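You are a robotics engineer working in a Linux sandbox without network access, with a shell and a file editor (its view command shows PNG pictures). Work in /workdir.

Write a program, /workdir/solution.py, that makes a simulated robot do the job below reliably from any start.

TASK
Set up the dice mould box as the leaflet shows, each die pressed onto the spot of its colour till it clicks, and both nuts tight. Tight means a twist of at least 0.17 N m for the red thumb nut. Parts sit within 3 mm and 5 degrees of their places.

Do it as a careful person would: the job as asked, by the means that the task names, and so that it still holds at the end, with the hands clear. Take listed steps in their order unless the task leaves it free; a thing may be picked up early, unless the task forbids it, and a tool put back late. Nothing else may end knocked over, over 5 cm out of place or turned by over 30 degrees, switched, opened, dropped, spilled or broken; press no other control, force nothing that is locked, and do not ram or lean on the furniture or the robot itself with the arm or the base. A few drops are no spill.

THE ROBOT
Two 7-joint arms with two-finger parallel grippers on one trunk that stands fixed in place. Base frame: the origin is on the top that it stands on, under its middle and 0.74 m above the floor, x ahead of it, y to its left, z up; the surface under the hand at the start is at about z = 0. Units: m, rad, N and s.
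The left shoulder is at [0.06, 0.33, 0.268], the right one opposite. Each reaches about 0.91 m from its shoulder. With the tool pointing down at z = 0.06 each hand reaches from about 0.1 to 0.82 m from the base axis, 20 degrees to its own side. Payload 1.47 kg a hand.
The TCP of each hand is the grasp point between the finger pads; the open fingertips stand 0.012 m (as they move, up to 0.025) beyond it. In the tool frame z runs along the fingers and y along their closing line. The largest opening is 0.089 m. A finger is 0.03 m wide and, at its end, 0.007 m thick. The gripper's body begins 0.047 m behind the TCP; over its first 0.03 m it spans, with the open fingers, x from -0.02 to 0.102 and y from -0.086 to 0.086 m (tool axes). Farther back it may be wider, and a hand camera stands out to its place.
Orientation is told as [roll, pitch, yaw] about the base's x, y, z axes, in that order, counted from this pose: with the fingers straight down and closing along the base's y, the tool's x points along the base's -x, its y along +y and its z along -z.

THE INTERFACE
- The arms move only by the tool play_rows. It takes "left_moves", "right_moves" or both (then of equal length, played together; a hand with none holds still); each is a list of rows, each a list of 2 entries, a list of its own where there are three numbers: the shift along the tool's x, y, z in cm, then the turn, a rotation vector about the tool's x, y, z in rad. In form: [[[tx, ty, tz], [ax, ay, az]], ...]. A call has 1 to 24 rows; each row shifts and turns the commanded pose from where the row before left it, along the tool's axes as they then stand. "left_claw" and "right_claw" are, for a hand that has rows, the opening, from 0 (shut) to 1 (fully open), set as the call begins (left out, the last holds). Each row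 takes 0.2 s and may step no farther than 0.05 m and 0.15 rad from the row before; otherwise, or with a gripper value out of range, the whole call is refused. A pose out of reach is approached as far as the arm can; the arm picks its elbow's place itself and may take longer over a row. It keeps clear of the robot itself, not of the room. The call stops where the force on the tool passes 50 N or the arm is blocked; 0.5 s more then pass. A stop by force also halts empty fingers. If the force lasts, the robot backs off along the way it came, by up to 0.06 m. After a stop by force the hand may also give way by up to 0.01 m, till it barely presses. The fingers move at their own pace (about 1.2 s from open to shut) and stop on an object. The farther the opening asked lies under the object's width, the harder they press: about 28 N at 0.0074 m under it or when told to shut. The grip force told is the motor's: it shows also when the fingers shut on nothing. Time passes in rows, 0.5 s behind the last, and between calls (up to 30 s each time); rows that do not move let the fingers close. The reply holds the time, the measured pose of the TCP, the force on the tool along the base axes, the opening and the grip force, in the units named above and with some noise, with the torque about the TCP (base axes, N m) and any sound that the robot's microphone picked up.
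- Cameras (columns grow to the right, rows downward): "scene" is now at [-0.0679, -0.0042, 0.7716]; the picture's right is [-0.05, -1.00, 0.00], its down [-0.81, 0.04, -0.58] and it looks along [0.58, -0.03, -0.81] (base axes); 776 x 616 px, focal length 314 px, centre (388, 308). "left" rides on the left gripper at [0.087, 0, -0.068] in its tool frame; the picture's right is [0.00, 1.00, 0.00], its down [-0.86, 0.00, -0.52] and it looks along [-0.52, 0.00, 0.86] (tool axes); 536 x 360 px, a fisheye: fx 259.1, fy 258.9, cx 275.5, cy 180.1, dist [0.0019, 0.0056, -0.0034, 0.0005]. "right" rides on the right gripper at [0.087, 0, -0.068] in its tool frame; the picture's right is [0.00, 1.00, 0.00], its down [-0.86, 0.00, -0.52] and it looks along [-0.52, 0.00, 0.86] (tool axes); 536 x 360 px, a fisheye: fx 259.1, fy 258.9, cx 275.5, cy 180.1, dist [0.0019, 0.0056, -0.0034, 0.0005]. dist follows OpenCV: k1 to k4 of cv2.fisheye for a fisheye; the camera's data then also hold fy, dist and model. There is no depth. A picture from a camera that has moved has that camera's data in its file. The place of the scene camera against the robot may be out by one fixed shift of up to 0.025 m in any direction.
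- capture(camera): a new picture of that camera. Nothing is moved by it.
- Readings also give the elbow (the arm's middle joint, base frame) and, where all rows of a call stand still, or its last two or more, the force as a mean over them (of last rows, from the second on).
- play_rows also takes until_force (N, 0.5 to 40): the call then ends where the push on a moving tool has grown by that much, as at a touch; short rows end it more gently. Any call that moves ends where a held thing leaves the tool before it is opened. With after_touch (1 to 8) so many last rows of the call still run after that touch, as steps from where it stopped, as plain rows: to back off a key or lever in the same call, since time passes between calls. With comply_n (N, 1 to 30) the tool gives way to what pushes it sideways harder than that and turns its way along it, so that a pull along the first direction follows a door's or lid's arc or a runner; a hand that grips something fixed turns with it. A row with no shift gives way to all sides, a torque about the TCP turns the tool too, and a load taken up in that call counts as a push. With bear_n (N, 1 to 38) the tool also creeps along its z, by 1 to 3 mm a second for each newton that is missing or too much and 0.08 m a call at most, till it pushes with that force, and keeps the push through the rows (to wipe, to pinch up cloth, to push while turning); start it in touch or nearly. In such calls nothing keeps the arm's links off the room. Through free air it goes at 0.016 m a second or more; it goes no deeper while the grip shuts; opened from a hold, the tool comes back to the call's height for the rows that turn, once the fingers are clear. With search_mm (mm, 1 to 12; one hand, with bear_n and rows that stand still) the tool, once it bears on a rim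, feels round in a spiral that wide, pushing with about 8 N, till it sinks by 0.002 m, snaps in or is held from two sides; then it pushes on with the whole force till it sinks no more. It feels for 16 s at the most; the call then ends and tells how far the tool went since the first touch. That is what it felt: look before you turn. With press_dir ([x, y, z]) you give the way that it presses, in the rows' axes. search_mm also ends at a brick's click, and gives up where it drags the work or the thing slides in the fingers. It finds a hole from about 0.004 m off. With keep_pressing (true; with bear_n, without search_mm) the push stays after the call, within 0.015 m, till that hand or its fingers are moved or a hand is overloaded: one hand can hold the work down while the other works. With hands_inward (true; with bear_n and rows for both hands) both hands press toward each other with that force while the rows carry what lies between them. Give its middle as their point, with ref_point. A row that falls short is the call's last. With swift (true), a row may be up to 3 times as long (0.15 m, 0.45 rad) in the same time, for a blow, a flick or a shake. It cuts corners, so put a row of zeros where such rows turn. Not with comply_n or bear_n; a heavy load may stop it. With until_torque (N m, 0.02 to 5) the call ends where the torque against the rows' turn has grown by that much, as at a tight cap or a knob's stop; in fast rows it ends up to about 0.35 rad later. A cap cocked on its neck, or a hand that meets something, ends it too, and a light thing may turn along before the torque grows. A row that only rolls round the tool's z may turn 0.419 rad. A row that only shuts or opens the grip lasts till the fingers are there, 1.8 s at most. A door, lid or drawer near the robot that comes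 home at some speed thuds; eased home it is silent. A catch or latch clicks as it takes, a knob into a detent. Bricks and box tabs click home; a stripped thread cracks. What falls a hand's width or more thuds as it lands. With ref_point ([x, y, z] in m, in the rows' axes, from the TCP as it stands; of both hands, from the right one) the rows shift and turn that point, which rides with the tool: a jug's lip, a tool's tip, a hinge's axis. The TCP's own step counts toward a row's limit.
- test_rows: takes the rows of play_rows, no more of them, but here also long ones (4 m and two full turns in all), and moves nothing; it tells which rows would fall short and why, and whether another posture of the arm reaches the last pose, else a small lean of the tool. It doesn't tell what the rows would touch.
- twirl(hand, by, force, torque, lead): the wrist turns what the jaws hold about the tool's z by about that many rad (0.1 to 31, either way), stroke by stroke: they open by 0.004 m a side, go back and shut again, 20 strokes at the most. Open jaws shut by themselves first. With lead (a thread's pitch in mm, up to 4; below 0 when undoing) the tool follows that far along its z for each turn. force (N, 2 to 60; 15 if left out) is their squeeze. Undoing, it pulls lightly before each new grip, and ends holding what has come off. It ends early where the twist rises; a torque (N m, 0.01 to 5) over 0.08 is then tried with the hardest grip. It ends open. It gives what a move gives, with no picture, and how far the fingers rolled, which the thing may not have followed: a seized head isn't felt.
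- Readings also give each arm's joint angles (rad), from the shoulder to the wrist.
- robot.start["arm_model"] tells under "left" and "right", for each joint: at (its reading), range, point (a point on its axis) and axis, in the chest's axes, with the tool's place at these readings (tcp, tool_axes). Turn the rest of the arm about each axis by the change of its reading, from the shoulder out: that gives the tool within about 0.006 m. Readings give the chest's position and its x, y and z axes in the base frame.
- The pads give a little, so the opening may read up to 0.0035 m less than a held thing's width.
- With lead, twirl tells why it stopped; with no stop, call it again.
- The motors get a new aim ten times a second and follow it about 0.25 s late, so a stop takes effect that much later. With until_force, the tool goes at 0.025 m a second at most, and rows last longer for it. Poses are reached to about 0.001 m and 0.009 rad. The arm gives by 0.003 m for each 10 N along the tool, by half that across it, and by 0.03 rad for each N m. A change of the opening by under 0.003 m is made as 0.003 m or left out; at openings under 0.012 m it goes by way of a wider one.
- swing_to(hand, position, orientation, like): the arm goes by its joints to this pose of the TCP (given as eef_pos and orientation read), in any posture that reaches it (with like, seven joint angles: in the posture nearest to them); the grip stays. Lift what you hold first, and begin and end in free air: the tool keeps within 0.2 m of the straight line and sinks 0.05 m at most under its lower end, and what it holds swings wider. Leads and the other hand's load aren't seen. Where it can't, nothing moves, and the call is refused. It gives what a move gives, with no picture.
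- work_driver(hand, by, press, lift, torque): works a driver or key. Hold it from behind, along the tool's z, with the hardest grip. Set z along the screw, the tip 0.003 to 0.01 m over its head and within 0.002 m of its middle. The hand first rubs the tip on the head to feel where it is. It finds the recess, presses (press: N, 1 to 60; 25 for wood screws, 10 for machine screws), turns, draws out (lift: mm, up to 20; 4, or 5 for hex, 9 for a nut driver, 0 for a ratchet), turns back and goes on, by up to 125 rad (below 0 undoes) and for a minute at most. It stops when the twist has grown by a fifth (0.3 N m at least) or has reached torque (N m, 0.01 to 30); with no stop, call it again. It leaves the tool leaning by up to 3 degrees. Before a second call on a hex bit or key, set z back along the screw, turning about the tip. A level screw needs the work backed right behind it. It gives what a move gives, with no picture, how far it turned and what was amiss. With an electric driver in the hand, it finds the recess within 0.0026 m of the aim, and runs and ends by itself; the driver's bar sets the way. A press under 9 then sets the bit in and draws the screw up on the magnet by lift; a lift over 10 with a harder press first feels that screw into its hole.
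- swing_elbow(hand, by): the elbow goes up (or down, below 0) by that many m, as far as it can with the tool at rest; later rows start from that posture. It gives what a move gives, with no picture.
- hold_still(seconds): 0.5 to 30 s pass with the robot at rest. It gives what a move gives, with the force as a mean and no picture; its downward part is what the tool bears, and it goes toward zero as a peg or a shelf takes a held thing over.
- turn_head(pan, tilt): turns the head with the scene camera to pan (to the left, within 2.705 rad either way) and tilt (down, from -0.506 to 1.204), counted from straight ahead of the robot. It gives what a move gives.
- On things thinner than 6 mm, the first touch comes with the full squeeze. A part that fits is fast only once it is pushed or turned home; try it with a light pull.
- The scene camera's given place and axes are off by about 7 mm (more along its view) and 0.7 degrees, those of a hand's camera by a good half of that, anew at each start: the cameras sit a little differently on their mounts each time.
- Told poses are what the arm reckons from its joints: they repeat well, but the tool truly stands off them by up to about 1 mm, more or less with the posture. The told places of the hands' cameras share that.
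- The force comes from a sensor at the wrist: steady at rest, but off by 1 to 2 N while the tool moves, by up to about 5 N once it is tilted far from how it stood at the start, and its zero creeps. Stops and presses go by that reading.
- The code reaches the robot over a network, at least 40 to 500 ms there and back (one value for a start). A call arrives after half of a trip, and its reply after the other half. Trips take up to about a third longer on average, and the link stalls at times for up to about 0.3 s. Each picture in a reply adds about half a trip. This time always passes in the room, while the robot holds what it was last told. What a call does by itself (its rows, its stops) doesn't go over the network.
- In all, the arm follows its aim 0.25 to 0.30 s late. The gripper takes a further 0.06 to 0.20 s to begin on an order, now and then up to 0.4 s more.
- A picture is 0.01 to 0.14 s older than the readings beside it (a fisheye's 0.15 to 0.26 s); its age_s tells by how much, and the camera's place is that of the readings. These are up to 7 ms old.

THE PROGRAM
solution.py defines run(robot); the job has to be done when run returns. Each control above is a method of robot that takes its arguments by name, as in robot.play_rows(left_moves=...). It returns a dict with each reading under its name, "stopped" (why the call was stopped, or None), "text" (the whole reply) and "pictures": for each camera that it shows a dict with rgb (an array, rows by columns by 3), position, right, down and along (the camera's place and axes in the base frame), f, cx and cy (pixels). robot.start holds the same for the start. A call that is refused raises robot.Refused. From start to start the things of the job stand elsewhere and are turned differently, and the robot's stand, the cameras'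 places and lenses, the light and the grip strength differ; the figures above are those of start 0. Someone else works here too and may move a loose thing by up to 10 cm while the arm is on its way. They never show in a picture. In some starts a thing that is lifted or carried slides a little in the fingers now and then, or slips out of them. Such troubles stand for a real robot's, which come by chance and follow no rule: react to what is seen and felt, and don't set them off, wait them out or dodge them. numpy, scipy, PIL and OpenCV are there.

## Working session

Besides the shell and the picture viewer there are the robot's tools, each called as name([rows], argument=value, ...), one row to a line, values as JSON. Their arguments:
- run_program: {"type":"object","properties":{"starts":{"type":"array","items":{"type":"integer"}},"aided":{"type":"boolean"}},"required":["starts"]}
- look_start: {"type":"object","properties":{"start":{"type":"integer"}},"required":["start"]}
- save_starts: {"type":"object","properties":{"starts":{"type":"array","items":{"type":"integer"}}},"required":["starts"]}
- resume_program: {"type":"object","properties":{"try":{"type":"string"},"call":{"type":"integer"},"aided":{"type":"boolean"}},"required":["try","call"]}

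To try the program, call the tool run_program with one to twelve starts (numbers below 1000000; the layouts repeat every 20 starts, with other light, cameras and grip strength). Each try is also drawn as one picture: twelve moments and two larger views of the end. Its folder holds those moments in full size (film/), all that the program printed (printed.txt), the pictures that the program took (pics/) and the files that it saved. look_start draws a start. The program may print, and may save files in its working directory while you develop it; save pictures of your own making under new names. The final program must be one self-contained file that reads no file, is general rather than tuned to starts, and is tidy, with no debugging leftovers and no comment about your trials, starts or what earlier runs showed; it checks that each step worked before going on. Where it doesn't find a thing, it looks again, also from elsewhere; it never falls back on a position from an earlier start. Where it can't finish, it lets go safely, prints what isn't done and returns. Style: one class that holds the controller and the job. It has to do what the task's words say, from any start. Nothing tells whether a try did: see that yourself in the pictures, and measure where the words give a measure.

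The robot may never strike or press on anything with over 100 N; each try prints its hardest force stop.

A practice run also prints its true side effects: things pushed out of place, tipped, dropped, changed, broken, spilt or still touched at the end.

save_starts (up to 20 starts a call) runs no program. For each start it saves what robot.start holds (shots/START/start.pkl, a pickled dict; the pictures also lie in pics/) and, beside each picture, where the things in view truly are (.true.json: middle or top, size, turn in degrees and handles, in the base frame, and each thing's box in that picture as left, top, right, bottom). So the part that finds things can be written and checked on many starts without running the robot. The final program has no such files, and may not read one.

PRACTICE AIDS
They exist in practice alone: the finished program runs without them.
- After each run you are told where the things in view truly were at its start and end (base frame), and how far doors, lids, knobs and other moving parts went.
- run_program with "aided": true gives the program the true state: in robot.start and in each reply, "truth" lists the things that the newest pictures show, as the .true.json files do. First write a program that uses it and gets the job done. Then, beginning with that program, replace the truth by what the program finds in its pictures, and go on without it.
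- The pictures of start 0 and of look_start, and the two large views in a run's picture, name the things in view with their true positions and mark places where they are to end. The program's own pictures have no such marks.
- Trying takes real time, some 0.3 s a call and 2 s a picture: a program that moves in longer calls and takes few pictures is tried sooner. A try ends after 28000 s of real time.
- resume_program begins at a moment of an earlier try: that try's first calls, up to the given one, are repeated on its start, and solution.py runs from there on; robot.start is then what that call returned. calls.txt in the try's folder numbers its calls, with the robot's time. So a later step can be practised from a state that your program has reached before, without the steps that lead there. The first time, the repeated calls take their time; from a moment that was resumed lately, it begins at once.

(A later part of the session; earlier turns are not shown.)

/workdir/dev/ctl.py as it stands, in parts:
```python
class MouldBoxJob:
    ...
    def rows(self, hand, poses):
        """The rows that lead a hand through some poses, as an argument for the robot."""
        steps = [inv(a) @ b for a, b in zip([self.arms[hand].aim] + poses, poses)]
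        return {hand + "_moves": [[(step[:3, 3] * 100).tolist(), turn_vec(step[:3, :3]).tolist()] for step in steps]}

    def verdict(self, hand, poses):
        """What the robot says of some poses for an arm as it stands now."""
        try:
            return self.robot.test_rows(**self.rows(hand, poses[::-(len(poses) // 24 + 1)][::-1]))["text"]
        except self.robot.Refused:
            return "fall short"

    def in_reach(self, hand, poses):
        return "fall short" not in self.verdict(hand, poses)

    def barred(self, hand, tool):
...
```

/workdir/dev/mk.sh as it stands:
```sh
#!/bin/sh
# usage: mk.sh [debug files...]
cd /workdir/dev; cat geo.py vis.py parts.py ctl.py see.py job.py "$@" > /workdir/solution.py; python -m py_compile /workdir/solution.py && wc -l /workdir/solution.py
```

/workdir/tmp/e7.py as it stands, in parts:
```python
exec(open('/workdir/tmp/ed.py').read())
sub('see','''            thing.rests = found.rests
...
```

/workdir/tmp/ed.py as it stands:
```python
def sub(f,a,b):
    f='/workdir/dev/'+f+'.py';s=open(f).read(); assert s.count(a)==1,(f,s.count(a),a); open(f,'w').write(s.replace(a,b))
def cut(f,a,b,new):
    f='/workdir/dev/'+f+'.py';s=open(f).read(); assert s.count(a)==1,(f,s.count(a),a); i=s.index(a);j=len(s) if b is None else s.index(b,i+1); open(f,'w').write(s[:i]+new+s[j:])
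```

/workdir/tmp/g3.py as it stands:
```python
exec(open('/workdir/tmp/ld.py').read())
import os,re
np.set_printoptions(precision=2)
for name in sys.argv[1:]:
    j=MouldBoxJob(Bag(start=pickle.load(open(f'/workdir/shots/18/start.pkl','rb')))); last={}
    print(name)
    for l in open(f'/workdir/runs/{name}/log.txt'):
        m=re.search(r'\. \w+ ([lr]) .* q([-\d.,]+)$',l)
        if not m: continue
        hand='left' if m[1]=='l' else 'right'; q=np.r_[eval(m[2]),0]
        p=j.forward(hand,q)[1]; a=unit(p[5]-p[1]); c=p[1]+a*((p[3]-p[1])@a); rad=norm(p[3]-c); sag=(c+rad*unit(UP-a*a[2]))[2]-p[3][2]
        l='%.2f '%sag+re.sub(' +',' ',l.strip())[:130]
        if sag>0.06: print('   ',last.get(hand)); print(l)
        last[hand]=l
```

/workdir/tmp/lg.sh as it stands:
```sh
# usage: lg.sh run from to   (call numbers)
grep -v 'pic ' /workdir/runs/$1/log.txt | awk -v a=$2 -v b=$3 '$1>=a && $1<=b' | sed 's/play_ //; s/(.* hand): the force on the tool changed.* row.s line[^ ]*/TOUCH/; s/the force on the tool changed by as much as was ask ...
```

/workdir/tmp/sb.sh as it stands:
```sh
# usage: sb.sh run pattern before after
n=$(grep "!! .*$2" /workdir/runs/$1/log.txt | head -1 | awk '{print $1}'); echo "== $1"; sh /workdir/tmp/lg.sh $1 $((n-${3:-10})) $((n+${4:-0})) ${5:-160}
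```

run_program(starts=[158,178,198,218], aided=true)

```text
start 158: the program ran to its end; ended at 2156 s after 1271 calls; force stops 0; side effects: none; picture: runs/051_start158/film.png
truly, at the start (base frame, m): mould base middle [0.479, 0.205, 0.044], turned 157.0 degrees; grooved post middle [0.331, -0.017, 0.029], turned 85.0 degrees; grooved post middle [0.806, 0.388, 0.029], turned -164.0 degrees; grooved post middle [0.757, 0.396, 0.029], turned -40.0 degrees; grooved post middle [0.582, 0.602, 0.029], turned 45.0 degrees; long acrylic wall middle [0.602, 0.449, 0.03], turned 38.0 degrees; long acrylic wall middle [0.637, 0.405, 0.03], turned 38.0 degrees; short acrylic wall middle [0.708, 0.533, 0.03], turned 38.0 degrees; short acrylic wall middle [0.743, 0.489, 0.03], turned 38.0 degrees; clamp frame middle [0.231, 0.076, 0.005], turned 34.0 degrees; red four-sided die middle [0.149, -0.117, 0.006], turned -109.0 degrees; orange six-sided die middle [0.39, 0.376, 0.01], turned -96.0 degrees; yellow eight-sided die middle [0.292, -0.09, 0.009], turned 91.0 degrees; green ten-sided die middle [0.104, 0.233, 0.01], turned -145.0 degrees; pink percentile die middle [0.041, 0.166, 0.01], turned 110.0 degrees; blue twelve-sided die middle [0.132, -0.229, 0.01], turned 102.0 degrees
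truly, at the end (base frame, m): mould base middle [0.478, 0.205, 0.044], turned 157.0 degrees; grooved post middle [0.391, 0.193, 0.035], turned 157.0 degrees; grooved post middle [0.565, 0.218, 0.036], turned 157.0 degrees; grooved post middle [0.53, 0.135, 0.035], turned -22.0 degrees; grooved post middle [0.426, 0.276, 0.036], turned -23.0 degrees; long acrylic wall middle [0.496, 0.247, 0.039], turned 157.0 degrees; long acrylic wall middle [0.461, 0.163, 0.039], turned -23.0 degrees; short acrylic wall middle [0.548, 0.176, 0.039], turned 67.0 degrees; short acrylic wall middle [0.409, 0.235, 0.039], turned 67.0 degrees; clamp frame middle [0.478, 0.205, 0.069], turned -23.0 degrees; red four-sided die middle [0.514, 0.169, 0.03], turned 104.0 degrees; orange six-sided die middle [0.486, 0.183, 0.035], turned -13.0 degrees; yellow eight-sided die middle [0.456, 0.195, 0.033], turned 94.0 degrees; green ten-sided die middle [0.427, 0.207, 0.033], turned -149.0 degrees; pink percentile die middle [0.515, 0.207, 0.033], turned 105.0 degrees; blue twelve-sided die middle [0.484, 0.22, 0.033], turned 33.0 degrees
Setback: the post part is not where it was
Setback: stopped in row 9 (left hand): the held thing left the tool; the commanded pose is now the measured one
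Done.
t=2156 calls=1271 pics=133 cpu=109 mem=378

start 178: the program ran to its end; ended at 1965 s after 1091 calls; force stops 0; side effects: none; picture: runs/051_start178/film.png
truly, at the start (base frame, m): mould base middle [0.479, 0.205, 0.044], turned 157.0 degrees; grooved post middle [0.331, -0.017, 0.029], turned 85.0 degrees; grooved post middle [0.806, 0.388, 0.029], turned -164.0 degrees; grooved post middle [0.757, 0.396, 0.029], turned -40.0 degrees; grooved post middle [0.582, 0.602, 0.029], turned 45.0 degrees; long acrylic wall middle [0.602, 0.449, 0.03], turned 38.0 degrees; long acrylic wall middle [0.637, 0.405, 0.03], turned 38.0 degrees; short acrylic wall middle [0.708, 0.533, 0.03], turned 38.0 degrees; short acrylic wall middle [0.743, 0.489, 0.03], turned 38.0 degrees; clamp frame middle [0.231, 0.076, 0.005], turned 34.0 degrees; red four-sided die middle [0.149, -0.117, 0.006], turned -109.0 degrees; orange six-sided die middle [0.39, 0.376, 0.01], turned -96.0 degrees; yellow eight-sided die middle [0.292, -0.09, 0.009], turned 91.0 degrees; green ten-sided die middle [0.104, 0.233, 0.01], turned -145.0 degrees; pink percentile die middle [0.041, 0.166, 0.01], turned 110.0 degrees; blue twelve-sided die middle [0.132, -0.229, 0.01], turned 102.0 degrees
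truly, at the end (base frame, m): mould base middle [0.476, 0.2, 0.044], turned 158.0 degrees; grooved post middle [0.39, 0.186, 0.035], turned 158.0 degrees; grooved post middle [0.563, 0.213, 0.035], turned 158.0 degrees; grooved post middle [0.423, 0.27, 0.035], turned -112.0 degrees; grooved post middle [0.529, 0.13, 0.035], turned -112.0 degrees; long acrylic wall middle [0.493, 0.241, 0.039], turned -22.0 degrees; long acrylic wall middle [0.46, 0.158, 0.039], turned -22.0 degrees; short acrylic wall middle [0.547, 0.172, 0.039], turned 68.0 degrees; short acrylic wall middle [0.406, 0.228, 0.039], turned 68.0 degrees; clamp frame middle [0.477, 0.2, 0.069], turned -22.0 degrees; orange six-sided die middle [0.484, 0.177, 0.035], turned -14.0 degrees; yellow eight-sided die middle [0.455, 0.189, 0.033], turned 95.0 degrees; green ten-sided die middle [0.425, 0.201, 0.033], turned -150.0 degrees; pink percentile die middle [0.514, 0.202, 0.033], turned 75.0 degrees; blue twelve-sided die middle [0.482, 0.215, 0.033], turned 39.0 degrees; purple twenty-sided die middle [0.451, 0.228, 0.034], turned 58.0 degrees
Setback: stopped in row 5 (left hand): the held thing left the tool; the commanded pose is now the measured one
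Setback: stopped in row 6 (left hand): the held thing left the tool; the commanded pose is now the measured one
Done.
t=1965 calls=1091 pics=117 cpu=91 mem=376

start 198: the program ran to its end; ended at 1966 s after 1216 calls; force stops 0; side effects: none; picture: runs/051_start198/film.png
truly, at the start (base frame, m): mould base middle [0.479, 0.205, 0.044], turned 157.0 degrees; grooved post middle [0.331, -0.017, 0.029], turned 85.0 degrees; grooved post middle [0.805, 0.388, 0.029], turned -164.0 degrees; grooved post middle [0.757, 0.396, 0.029], turned -40.0 degrees; grooved post middle [0.582, 0.602, 0.029], turned 45.0 degrees; long acrylic wall middle [0.602, 0.449, 0.03], turned 38.0 degrees; long acrylic wall middle [0.637, 0.405, 0.03], turned 38.0 degrees; short acrylic wall middle [0.708, 0.533, 0.03], turned 38.0 degrees; short acrylic wall middle [0.743, 0.489, 0.03], turned 38.0 degrees; clamp frame middle [0.231, 0.076, 0.005], turned 34.0 degrees; red four-sided die middle [0.149, -0.117, 0.006], turned -109.0 degrees; orange six-sided die middle [0.39, 0.376, 0.01], turned -96.0 degrees; yellow eight-sided die middle [0.292, -0.09, 0.009], turned 91.0 degrees; green ten-sided die middle [0.104, 0.233, 0.01], turned -145.0 degrees; pink percentile die middle [0.041, 0.166, 0.01], turned 110.0 degrees; blue twelve-sided die middle [0.132, -0.228, 0.01], turned 102.0 degrees
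truly, at the end (base frame, m): mould base middle [0.477, 0.2, 0.044], turned 156.0 degrees; grooved post middle [0.527, 0.128, 0.035], turned 156.0 degrees; grooved post middle [0.563, 0.211, 0.035], turned 156.0 degrees; grooved post middle [0.39, 0.188, 0.036], turned -114.0 degrees; grooved post middle [0.426, 0.271, 0.035], turned -24.0 degrees; long acrylic wall middle [0.494, 0.241, 0.039], turned -23.0 degrees; long acrylic wall middle [0.459, 0.158, 0.039], turned -24.0 degrees; short acrylic wall middle [0.546, 0.169, 0.039], turned 66.0 degrees; short acrylic wall middle [0.408, 0.229, 0.039], turned 66.0 degrees; clamp frame middle [0.477, 0.2, 0.069], turned -24.0 degrees; orange six-sided die middle [0.484, 0.177, 0.035], turned -7.0 degrees; yellow eight-sided die middle [0.455, 0.19, 0.033], turned 93.0 degrees; green ten-sided die middle [0.425, 0.202, 0.033], turned -150.0 degrees; pink percentile die middle [0.514, 0.201, 0.033], turned 104.0 degrees; blue twelve-sided die middle [0.483, 0.214, 0.033], turned 159.0 degrees; purple twenty-sided die middle [0.452, 0.228, 0.034], turned 87.0 degrees
Setback: the arm was blocked short of its way
Setback: stopped in row 8 (right hand): the held thing left the tool; the commanded pose is now the measured one
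Setback: the post part is not where it was
Done.
t=1966 calls=1216 pics=125 cpu=103 mem=376

start 218: the program ran to its end; ended at 1882 s after 1100 calls; force stops 0; side effects: none; picture: runs/051_start218/film.png
truly, at the start (base frame, m): mould base middle [0.479, 0.205, 0.044], turned 157.0 degrees; grooved post middle [0.331, -0.017, 0.029], turned 85.0 degrees; grooved post middle [0.806, 0.388, 0.029], turned -164.0 degrees; grooved post middle [0.757, 0.396, 0.029], turned -40.0 degrees; grooved post middle [0.582, 0.602, 0.029], turned 45.0 degrees; long acrylic wall middle [0.602, 0.449, 0.03], turned 38.0 degrees; long acrylic wall middle [0.637, 0.405, 0.03], turned 38.0 degrees; short acrylic wall middle [0.708, 0.533, 0.03], turned 38.0 degrees; short acrylic wall middle [0.743, 0.489, 0.03], turned 38.0 degrees; clamp frame middle [0.231, 0.076, 0.005], turned 34.0 degrees; red four-sided die middle [0.149, -0.117, 0.006], turned -109.0 degrees; orange six-sided die middle [0.39, 0.376, 0.01], turned -96.0 degrees; yellow eight-sided die middle [0.292, -0.09, 0.009], turned 91.0 degrees; green ten-sided die middle [0.104, 0.233, 0.01], turned -145.0 degrees; pink percentile die middle [0.041, 0.166, 0.01], turned 110.0 degrees; blue twelve-sided die middle [0.132, -0.229, 0.01], turned 102.0 degrees
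truly, at the end (base frame, m): mould base middle [0.475, 0.2, 0.044], turned 159.0 degrees; grooved post middle [0.389, 0.185, 0.035], turned 159.0 degrees; grooved post middle [0.562, 0.214, 0.035], turned 158.0 degrees; grooved post middle [0.422, 0.269, 0.035], turned -21.0 degrees; grooved post middle [0.529, 0.13, 0.035], turned -111.0 degrees; long acrylic wall middle [0.492, 0.241, 0.039], turned -21.0 degrees; long acrylic wall middle [0.46, 0.158, 0.039], turned -21.0 degrees; short acrylic wall middle [0.545, 0.172, 0.039], turned 69.0 degrees; short acrylic wall middle [0.406, 0.226, 0.039], turned 69.0 degrees; clamp frame middle [0.476, 0.2, 0.069], turned -21.0 degrees; orange six-sided die middle [0.484, 0.177, 0.035], turned -7.0 degrees; yellow eight-sided die middle [0.454, 0.189, 0.033], turned 95.0 degrees; green ten-sided die middle [0.424, 0.201, 0.033], turned -148.0 degrees; pink percentile die middle [0.513, 0.202, 0.033], turned 108.0 degrees; blue twelve-sided die middle [0.481, 0.215, 0.033], turned 164.0 degrees; purple twenty-sided die middle [0.449, 0.227, 0.034], turned -82.0 degrees
Setback: the purple part is not where it was
Setback: the arm was blocked short of its way
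Done.
t=1882 calls=1100 pics=112 cpu=100 mem=375
```

```bash
cd /workdir; for r in 158 178 198 218; do echo "$r elbow $(grep -c elbow runs/051_start$r/log.txt) edge $(grep -c 'edge_out ->' runs/051_start$r/log.txt) $(grep -c 'edge_out -> True' runs/051_start$r/log.txt) tests $(grep -c 'test fails' runs/051_start$r/log.txt)"; done; OMP_NUM_THREADS=1 python tmp/g3.py 051_start158 051_start178 051_start198 051_start218 | grep -v '^   ' | cut -c1-130; for r in 198 218; do sh tmp/sb.sh 051_start$r "blocked short" 50 8 | grep -v "test fails" | tail -22; done
```

```text
158 elbow 5 edge 0 0 tests 20
178 elbow 4 edge 0 0 tests 20
198 elbow 5 edge 1 1 tests 49
218 elbow 3 edge 0 0 tests 47
051_start158
0.06 156 216.9 . play_ r 10 [ 344.2 -385.9 266.3] F [0.4 0. 0. ] w29.6 q-2.7,0.9,2.4,2.5,-0.2,1.3
0.10 223 322.6 . play_ r 11 [ 308.3 -535.6 339.5] F [ 0.5 0.2 -0.3] w22.4 q0.7,-1.0,-0.8,2.1,-0.7,1.8
0.10 283 411.5 . play_ r 11 [ 305.9 -536.9 338.5] F [ 0.3 -0.2 -0.1] w17.9 q0.7,-1.0,-0.8,2.2,-0.7,1.8
0.07 501 727.7 . play_ r 12 [ 303.4 -534.5 340.8] F [ 0.5 -0.2 0. ] w26.9 q0.5,-0.9,-0.7,2.2,-0.6,1.7
0.12 1250 2115.4 . play_ r 12 [ 305.7 -535.1 340.9] F [-0.3 0.1 0.7] w40.8 q0.8,-1.1,-0.8,2.1,-0.8,1.9
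051_start178
0.10 224 341.1 . play_ r 11 [ 305.5 -536.3 337.8] F [-0.7 -0.3 0. ] w22.4 q0.7,-1.0,-0.8,2.2,-0.7,1.8
0.10 270 411.1 . play_ r 11 [ 306.7 -536.5 340.2] F [-0.8 -0.1 -0.4] w27.6 q0.7,-1.0,-0.8,2.1,-0.7,1.8
0.07 391 605.2 . play_ r 12 [ 301.7 -534.4 342.8] F [-1.2 -0.3 -0.2] w26.8 q0.5,-0.9,-0.7,2.2,-0.5,1.7
0.07 477 718.3 . play_ r 12 [ 302.3 -536.4 339. ] F [-1. -0.5 -0.3] w28.0 q0.5,-0.9,-0.7,2.2,-0.6,1.7
051_start198
0.10 230 316.4 . play_ r 11 [ 304.4 -536.1 338.9] F [-0.2 0.4 0.2] w22.4 q0.7,-1.0,-0.8,2.2,-0.7,1.8
0.10 292 409.8 . play_ r 11 [ 304.1 -535.3 341.1] F [0.3 0.2 0.3] w18.4 q0.6,-1.0,-0.8,2.2,-0.6,1.8
0.07 553 737.2 . play_ r 13 [289.4 223.5 44. ] F [ 0.2 -0.5 -0.3] w17.6 q0.1,1.0,1.0,2.1,0.3,0.0
0.06 627 849.6 . play_ l 7 [238.9 -73.9 73.3] F [-0.5 0.4 -1. ] w18.0 q-0.5,0.7,1.4,2.6,1.0,0.1
0.15 1198 1929.8 . play_ r 12 [ 304.4 -535.2 340. ] F [1.1 0.2 1.1] w40.8 q0.9,-1.2,-0.8,2.1,-0.8,1.9
051_start218
0.10 227 329.7 . play_ r 11 [ 304.4 -536.1 340.3] F [-0.2 0.3 -0.1] w22.6 q0.7,-1.0,-0.8,2.2,-0.7,1.8
0.10 286 416.2 . play_ r 11 [ 306.6 -536.5 340. ] F [ 0. -0.1 -0.2] w18.5 q0.7,-1.0,-0.8,2.1,-0.7,1.8
0.07 602 807.0 . play_ r 13 [289.8 224.1 43.4] F [ 0.2 0. -0.2] w17.8 q0.1,1.0,1.0,2.1,0.2,0.0
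 411 604.1 fill blue
 413 608.4 . r 11 [ 380. -153.5 233.8] F [0.3 0.1 0.3] w26.8 q0.9,-0.4,-0.4,2.4,-0.2,1.1
 414 611.6 . r 12 [ 308. -535.8 342.4] F [0.6 0. 0.1] w26.8 q0.4,-0.8,-0.7,2.2,-0.5,1.6
 415 614.4 . swing r 0 [ 305.5 -536. 340.8] F [ 0.2 -0.2 0. ] w26.8 q-0.7,-0.5,-0.0,2.2,-0.0,1.5
 416 614.4 choose blue left False 17.8 [ 128.9 -229.6 29.8] open 35
 417 617.3 . swing l 0 [220. 52. 360.3] F [-0.5 0.1 0. ] w29.6 q1.1,-0.5,-0.0,2.1,-0.0,1.5
 419 619.5 . l 7 _claw=0.39 [ 178.2 -100.8 204.7] F [-0.7 0.2 -0.2] w34.4 q1.0,-0.0,0.2,2.2,0.2,1.1
 420 621.5 . l 7 _claw=0.39 [ 143. -226.5 77.8] F [-0.5 0.1 0.3] w34.4 q1.2,0.5,0.2,1.8,0.3,0.8
 422 622.6 inspect blue 0.63 [-0.4 0. -0. ] truth [ 0.1 1.1 -0.1]
 423 622.6 choose blue left False 16.9 [ 128.4 -229.6 29.9] open 35
 424 624.7 . l 1 _claw=0.39 [ 140.3 -227. 68.1] F [-0.5 0.1 -0.2] w34.4 
 425 627.9 . l 13 force=5 [ 128. -229.6 28.8] F [-0.4 0.2 -0.3] w34.4 
 426 629.4 . l 1 _claw=0 [ 128.6 -229.7 30.3] F [-0.5 0.1 -0. ] w21.2 
 426 629.4 meeting None cpu 0.0
 426 629.4 set_down left
 436 634.5 . l 12 [ 146.2 -225.2 88.1] F [-0.6 -0.2 -0.4] w21.2 q1.2,0.5,0.1,1.8,0.3,0.9
 436 634.5 !! set_down the arm was blocked short of its way
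 436 634.5 !! fill the arm was blocked short of its way
 436 634.5 free_hands
 437 636.3 . l 6 [ 128.7 -230. 30.4] F [-0.5 0.7 1.2] w21.2 q1.2,0.6,0.2,1.8,0.3,0.7
 439 637.9 . l 4 [ 140.3 -227. 68. ] F [-0.8 0.2 -0.7] w21.2 q1.2,0.5,0.2,1.8,0.3,0.8
 439 637.9 set_down left
 465 673.8 fill blue
 467 678.3 . r 11 [ 379.1 -153.8 230. ] F [ 0.3 0.1 -0.4] w26.6 q0.8,-0.4,-0.3,2.4,-0.1,1.1
 468 681.4 . r 12 [ 306.1 -535.8 337.8] F [ 0.4 0.1 -0.4] w26.6 q0.3,-0.7,-0.7,2.2,-0.4,1.6
 469 684.1 . swing r 0 [ 304.7 -535.5 340. ] F [ 0.2 -0.1 -0.1] w26.6 q-0.7,-0.5,-0.0,2.2,-0.0,1.5
 470 684.1 choose blue left False 17.8 [ 128.6 -229.4 29.9] open 35
 471 687.1 . swing l 0 [219.7 52. 359.7] F [ 0.6 0.2 -0.2] w29.6 q1.0,-0.5,0.0,2.2,0.0,1.5
 473 689.3 . l 7 _claw=0.39 [ 177.8 -100.8 205.6] F [0.7 0.4 0. ] w34.8 q1.0,-0.0,0.2,2.2,0.2,1.1
 474 691.4 . l 7 _claw=0.39 [ 142.9 -226.8 77.6] F [0.8 0.6 0.3] w34.8 q1.2,0.5,0.2,1.8,0.3,0.8
 476 692.5 inspect blue 0.71 [ 0.4 0.6 -0. ] truth [-0.4 -0.6 -0.1]
 477 692.5 choose blue left False 16.9 [ 129. -229.1 29.7] open 35
 478 694.6 . l 1 _claw=0.39 [ 141.1 -227. 67.8] F [ 1. 0.4 -0.1] w34.8 
 479 697.9 . l 13 force=5 [ 128.7 -229.1 29.3] F [0.7 0.5 0.2] w34.8 
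 480 699.4 . l 1 _claw=0 [ 129.4 -229.3 29.8] F [0.8 0.5 0.5] w21.1 
 480 699.4 meeting None cpu 0.0
 480 699.4 set_down left
 490 704.9 . l 12 [ 147.4 -225.4 87.6] F [0.7 0.5 0.2] w21.1 q1.2,0.5,0.2,1.8,0.3,0.9
 490 704.9 !! set_down the arm was blocked short of its way
 490 704.9 !! fill the arm was blocked short of its way
 490 704.9 free_hands
 491 706.8 . l 6 [ 128.5 -228.3 29.8] F [0.7 0.5 0.3] w21.1 q1.2,0.6,0.2,1.9,0.3,0.7
 493 708.4 . l 4 [ 139.5 -226.7 68.6] F [ 0.5 0.4 -0.1] w21.1 q1.2,0.5,0.2,1.8,0.3,0.8
 493 708.4 set_down left
```

```bash
cd /workdir && sh tmp/lg.sh 051_start198 426 480 130 | uniq -c -f2 | cut -c5-; echo;  sh tmp/lg.sh 051_start218 493 520 130 | uniq -c -f2| cut -c5-; echo; sh tmp/lg.sh 051_start158 150 160 130;  sh tmp/lg.sh 051_start198 550 558 130; sh tmp/lg.sh 051_start198 615 632 130
```

```text
  1  426 629.4 . l 1 _claw=0 [ 128.6 -229.7 30.3] F [-0.5 0.1 -0. ] w21.2 
  1  426 629.4 meeting None cpu 0.0
  1  426 629.4 set_down left
  1  427 629.4 test fails left [422.7 51.2 50.2] top 0.12
  1  428 629.4 test fails left [422.7 51.2 50.2] top 0.10
  1  429 629.4 test fails left [422.7 51.2 50.2] top 0.14
  2  430 629.4 test fails left [422.7 51.2 50.2] top 0.12
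  1  432 629.4 test fails left [422.7 51.2 50.2] top 0.16
  2  433 629.4 test fails left [422.7 51.2 50.2] top 0.14
  1  436 634.5 . l 12 [ 146.2 -225.2 88.1] F [-0.6 -0.2 -0.4] w21.2 q1.2,0.5,0.1,1.8,0.3,0.9
  1  436 634.5 !! set_down the arm was blocked short of its way
  1  436 634.5 !! fill the arm was blocked short of its way
  1  436 634.5 free_hands
  1  437 636.3 . l 6 [ 128.7 -230. 30.4] F [-0.5 0.7 1.2] w21.2 q1.2,0.6,0.2,1.8,0.3,0.7
  1  439 637.9 . l 4 [ 140.3 -227. 68. ] F [-0.8 0.2 -0.7] w21.2 q1.2,0.5,0.2,1.8,0.3,0.8
  1  439 637.9 set_down left
  1  440 637.9 test fails left [422.7 51.2 50.2] top 0.12
  1  441 637.9 test fails left [422.7 51.2 50.2] top 0.10
  1  442 637.9 test fails left [422.7 51.2 50.2] top 0.14
  2  443 637.9 test fails left [422.7 51.2 50.2] top 0.12
  1  445 637.9 test fails left [422.7 51.2 50.2] top 0.17
  2  446 637.9 test fails left [422.7 51.2 50.2] top 0.14
  2  448 637.9 test fails left [422.7 51.2 50.2] top 0.10
  2  450 637.9 test fails left [422.7 51.2 50.2] top 0.12
  1  452 637.9 test fails left [422.7 51.2 50.2] top 0.19
  2  453 637.9 test fails left [422.7 51.2 50.2] top 0.17
  1  455 637.9 test fails left [422.7 51.2 50.2] top 0.33
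  2  456 637.9 test fails left [422.7 51.2 50.2] top 0.14
  1  458 637.9 test fails left [422.7 51.2 50.2] top 0.10
  1  459 637.9 test fails left [422.7 51.2 50.2] top 0.19
  4  460 637.9 test fails left [422.7 51.2 50.2] top 0.10
  1  464 637.9 test fails left [422.7 51.2 50.2] top 0.12
  1  465 637.9 test fails left [422.7 51.2 50.2] top 0.14
  2  466 637.9 test fails left [422.7 51.2 50.2] top 0.12
  2  468 637.9 test fails left [422.7 51.2 50.2] top 0.14
  2  470 637.9 test fails left [422.7 51.2 50.2] top 0.12
  2  472 637.9 test fails left [422.7 51.2 50.2] top 0.14
  1  474 637.9 test fails left [422.7 51.2 50.2] top 0.12
  1  475 637.9 test fails left [422.7 51.2 50.2] top 0.14
  4  476 637.9 test fails left [422.7 51.2 50.2] top 0.20
  1  479 637.9 edge_out left 0.0212
  1  480 637.9 test fails left [ 140. -227. 218.1] top 0.22

  1  493 708.4 . l 4 [ 139.5 -226.7 68.6] F [ 0.5 0.4 -0.1] w21.1 q1.2,0.5,0.2,1.8,0.3,0.8
  1  493 708.4 set_down left
  1  494 708.4 test fails left [398.1 51. 49.7] top 0.12
  1  495 708.4 test fails left [398.1 51. 49.7] top 0.10
  1  496 708.4 test fails left [398.1 51. 49.7] top 0.14
  2  497 708.4 test fails left [398.1 51. 49.7] top 0.12
  1  499 708.4 test fails left [398.1 51. 49.7] top 0.17
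  2  500 708.4 test fails left [398.1 51. 49.7] top 0.14
  2  502 708.4 test fails left [398.1 51. 49.7] top 0.10
  2  504 708.4 test fails left [398.1 51. 49.7] top 0.12
  1  506 708.4 test fails left [398.1 51. 49.7] top 0.19
  2  507 708.4 test fails left [398.1 51. 49.7] top 0.17
  1  509 708.4 test fails left [398.1 51. 49.7] top 0.33
  2  510 708.4 test fails left [398.1 51. 49.7] top 0.14
  1  512 708.4 test fails left [398.1 51. 49.7] top 0.10
  1  513 708.4 test fails left [398.1 51. 49.7] top 0.19
  4  514 708.4 test fails left [398.1 51. 49.7] top 0.10
  3  518 708.4 test fails left [398.1 51. 49.7] top 0.14

 150 205.9 . l 8 force=5 [440.1 66.8 62.1] F [-0.3 0.4 -0.2] w33.6 
 151 207.4 . l 1 _claw=0 [440.2 66.9 62.2] F [-0.1 0.2 -0. ] w21.6 
 152 208.8 . r 1 _claw=0.34 [439.9 25.5 42.1] F [0.6 0.1 0.1] w29.6 
 153 210.2 . r 4 [440. -9. 79.] F [0.4 0.1 0.1] w29.6 q-0.6,0.5,1.1,2.4,0.9,0.2
 155 214.2 . r 11 [ 397.6 -177.4 162.9] F [0.5 0.1 0.2] w29.6 q-2.1,0.5,2.3,2.7,0.6,0.6
 156 216.9 . r 10 [ 344.2 -385.9 266.3] F [0.4 0. 0. ] w29.6 q-2.7,0.9,2.4,2.5,-0.2,1.3
 157 220.6 . r 11 [ 306.4 -536.6 340.6] F [ 0.2 0. -0.1] w29.6 q-2.7,0.8,2.4,2.2,-0.5,1.7
 158 222.1 . elbow r 0 by=0.061 [ 306.8 -536.1 340.3] F [ 0.4 0. -0.1] w29.6 q-3.1,0.7,2.6,2.2,-0.3,1.5
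 159 226.0 . swing r 0 [ 304.8 -536.1 340.1] F [ 0.3 -0.1 0.1] w29.6 q-0.7,-0.5,-0.0,2.2,-0.0,1.5
 159 226.0 put_in left green
 550 730.3 . r 1 _claw=0 [409.9 61. 26.8] F [ 0.3 -0.4 0.3] w17.6 
 550 730.3 meeting ('1.8', array([289.4, 223.8, 43.7]), array([-0.3, 0.7, -0.7])) cpu 0.3
 550 730.3 hand_over right 
 552 733.8 . r 12 [353.2 137.4 70.9] F [ 0.4 -0.2 0.2] w17.6 q0.4,0.5,0.6,2.0,0.3,0.6
 553 737.2 . r 13 [289.4 223.5 44. ] F [ 0.2 -0.5 -0.3] w17.6 q0.1,1.0,1.0,2.1,0.3,0.0
 554 739.2 . elbow r 0 by=0.076 [289. 223.8 44.3] F [0. 0. 0.] w17.6 q0.6,0.6,0.5,2.0,1.4,0.4
 556 740.3 load blue 1 True 0.86 [ 0.2 -0.1 0. 17.3 15.4 -16. ] truth [ 0.2 0.1 -0.1]
 558 743.9 . l 9 _claw=0.38 [313.5 309.1 104. ] F [-0.5 0.3 -0.6] w32.8 q-0.3,-0.0,-0.1,2.6,0.6,1.3
 615 835.4 . l 4 [ 287.4 -106.8 77.8] F [ 0.3 0. -0.5] w34.8 q0.6,0.6,0.6,1.8,-0.3,1.2
 615 835.4 fill pink
 616 835.4 choose pink left False 4.6 [267.7 -58.6 26.9] open 34
 618 837.4 . l 3 _claw=0.38 [268. -58.4 77.3] F [ 0. 0.1 -0.4] w34.8 q0.4,0.2,0.7,2.3,-0.2,0.7
 620 838.5 inspect pink 0.85 [ 0.2 -0.2 -0.1] truth [-0.2 0.1 -0.7]
 621 838.5 choose pink left False 4.6 [268.9 -58.4 26.7] open 34
 622 840.3 . l 1 _claw=0.38 [268.2 -58.3 66.8] F [-0.1 0.5 -0.3] w34.8 
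 623 843.5 . l 13 force=5 [268.3 -58.3 27.2] F [-0.2 0.1 -0.4] w34.8 
 624 845.0 . l 1 _claw=0 [268.3 -58.2 27.1] F [-0.2 0.2 -0.3] w18.0 
 624 845.0 meeting ('2.0', array([239.4, -74.1, 73.5]), array([-0.3, -0.7, -0.7])) cpu 0.4
 624 845.0 hand_over left 
 626 847.6 . l 7 [255.6 -65.8 71.4] F [-0.2 0.3 -0.9] w18.0 q0.1,0.3,0.9,2.4,0.3,0.6
 627 849.6 . l 7 [238.9 -73.9 73.3] F [-0.5 0.4 -1. ] w18.0 q-0.5,0.7,1.4,2.6,1.0,0.1
 628 851.2 . elbow l 0 by=0.065 [239.1 -74.9 73.8] F [-0.5 0.1 -1. ] w18.0 q0.1,0.2,0.8,2.5,1.5,0.6
 630 852.3 load pink 1 True 0.94 [ 0.5 0.3 -0. 41.8 6.5 -15.1] truth [ 0.3 0.6 -1.1]
 631 854.3 . swing r 0 [ 379.6 -324.4 360.3] F [ 0.1 -0.6 -0.1] w29.6 q0.0,-0.5,0.0,2.1,0.0,1.5
```

```bash
cd /workdir && cat > tmp/e9.py <<'EOF'
exec(open('/workdir/tmp/ed.py').read())
sub('ctl','self.rows(hand, poses[::-(len(poses) // 24 + 1)][::-1]))["text"]','self.rows(hand, poses))["text"]')
sub('ctl','''        return "fall short" not in self.verdict(hand, poses)
''','''        """Whether an arm can follow some poses. A long way is tested thinned out, and its beginning in full."""
        tests = [poses] if len(poses) <= 24 else [poses[::-(len(poses) // 24 + 1)][::-1], poses[:24]]
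        return all("fall short" not in self.verdict(hand, test) for test in tests)
''')
EOF
python tmp/e9.py && awk 'length>120' dev/ctl.py dev/job.py; grep -n "verdict\|in_reach" dev/*.py | cut -c1-150; sh dev/mk.sh dbg.py; for r in 158 178 198; do sh tmp/sb.sh 051_start$r "left the tool" 3 0 | head -7; done; sh tmp/sb.sh 051_start158 "not where" 3 0;  sh tmp/sb.sh 051_start198 "not where" 3 0; sh tmp/sb.sh 051_start218 "not where" 3 0;
```

```text
dev/ctl.py:167:    def verdict(self, hand, poses):
dev/ctl.py:174:    def in_reach(self, hand, poses):
dev/ctl.py:177:        return all("fall short" not in self.verdict(hand, test) for test in tests)
dev/ctl.py:182:        return "no clear posture" in self.verdict(hand, [tool])
dev/ctl.py:299:            elif len(doubtful) < 20 and self.in_reach(hand, route.poses):
dev/ctl.py:305:            if self.in_reach(hand, route.poses):
dev/ctl.py:312:        if arm.aim[2, 3] > 0.2 or self.in_reach(hand, self.line(arm.aim, raised(arm.aim, 0.15))):
dev/ctl.py:320:            if all(self.clearance(at, opening, points, arm.load) > least for at in path) and self.in_reach(hand, poses):
dev/dbg.py:22:    def verdict(s, hand, poses):
dev/dbg.py:23:        s.ncall += 1; return Plain.verdict(s, hand, poses)
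dev/dbg.py:28:    def in_reach(s, hand, poses):
dev/dbg.py:29:        r = Plain.in_reach(s, hand, poses)
dev/job.py:570:            if arm.aim[2, 3] < 0.2 and self.in_reach(hand, [backed(arm.aim, 0.04)]):
2070 /workdir/solution.py
== 051_start158
 810 1170.1 . l 13 force=5 [601.4 447.8 63.9] F [ 0. 0. -0.2] w20.0 
 811 1171.6 . l 1 _claw=0 [601.4 447.8 64. ] F [ 0. 0. -0.1] w4.0 
 811 1171.6 put_in left long wall
 813 1174.4 . l 12 [527.3 308.6 132.7] F [-0.3 -0.2 -0.2] w0.0 row 9 (left hand): the held thing left the tool; the commanded pose is now the measured one q-0.1
 813 1174.4 !! put_in row 9 (left hand): the held thing left the tool; the commanded pose is now the measured one
 813 1174.4 !! fill row 9 (left hand): the held thing left the tool; the commanded pose is now the measured one
== 051_start178
 582 888.6 . l 13 force=5 [757.4 395.1 61.6] F [ 0.4 -0.4 -0.3] w36.4 
 583 890.1 . l 1 _claw=0 [757.5 395. 62.9] F [ 0.4 -0.5 -0.3] w20.0 
 583 890.1 put_in left post
 585 892.1 . l 8 [740.1 389.1 119.2] F [ 0.4 -0.3 -0.1] w0.0 row 5 (left hand): the held thing left the tool; the commanded pose is now the measured one q-0.1,0
 585 892.1 !! put_in row 5 (left hand): the held thing left the tool; the commanded pose is now the measured one
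 585 892.1 !! fill row 5 (left hand): the held thing left the tool; the commanded pose is now the measured one
== 051_start198
 667 907.2 . r 13 force=5 [331.2 -16.9 62.1] F [ 0.7 -0.3 0.5] w36.0 
 668 908.6 . r 1 _claw=0 [331.3 -16.8 62.3] F [ 0.6 -0.2 0.7] w20.0 
 668 908.6 put_in right post
 670 911.1 . r 8 [354.2 64.7 119.6] F [ 0.3 -0.3 0.4] w0.0 row 8 (right hand): the held thing left the tool; the commanded pose is now the measured one q0.7,0.2
 670 911.1 !! put_in row 8 (right hand): the held thing left the tool; the commanded pose is now the measured one
 670 911.1 !! fill row 8 (right hand): the held thing left the tool; the commanded pose is now the measured one
== 051_start158
 640 939.5 . l 10 _claw=0.41 [753.9 391.3 78.3] F [-0.2 -0.2 -0.3] w36.0 q-0.1,1.0,-0.0,1.0,0.0,1.2
 642 940.6 inspect post 0.30 [-8.8 -2.6 18.4] truth [-9.5 -9.5 0.7]
 642 940.6 !! fill the post part is not where it was
 642 940.6 free_hands
== 051_start198
 832 1120.7 . l 7 _claw=0.41 [586. 352.9 218.2] F [0.3 0.2 0. ] w36.4 q-0.1,0.1,0.1,1.9,-0.2,1.0
 833 1122.9 . l 8 _claw=0.41 [791.8 378.1 77.9] F [0.6 0.1 0.3] w36.4 q0.0,1.0,-0.0,1.1,-0.2,0.9
 835 1124.0 inspect post 0.15 [-3.5 -9.5 -0. ] truth [-7.9 -5.6 19.1]
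 835 1124.0 !! fill the post part is not where it was
 835 1124.0 free_hands
== 051_start218
 342 505.7 . l 9 _claw=0.42 [107.4 -18.9 77.3] F [0.3 0.2 0.4] w36.6 q1.1,0.0,0.3,2.5,0.2,0.9
 344 506.8 inspect purple 0.00 [16.1 -0.3 0.3] truth 
 344 506.8 !! fill the purple part is not where it was
 344 506.8 free_hands
```

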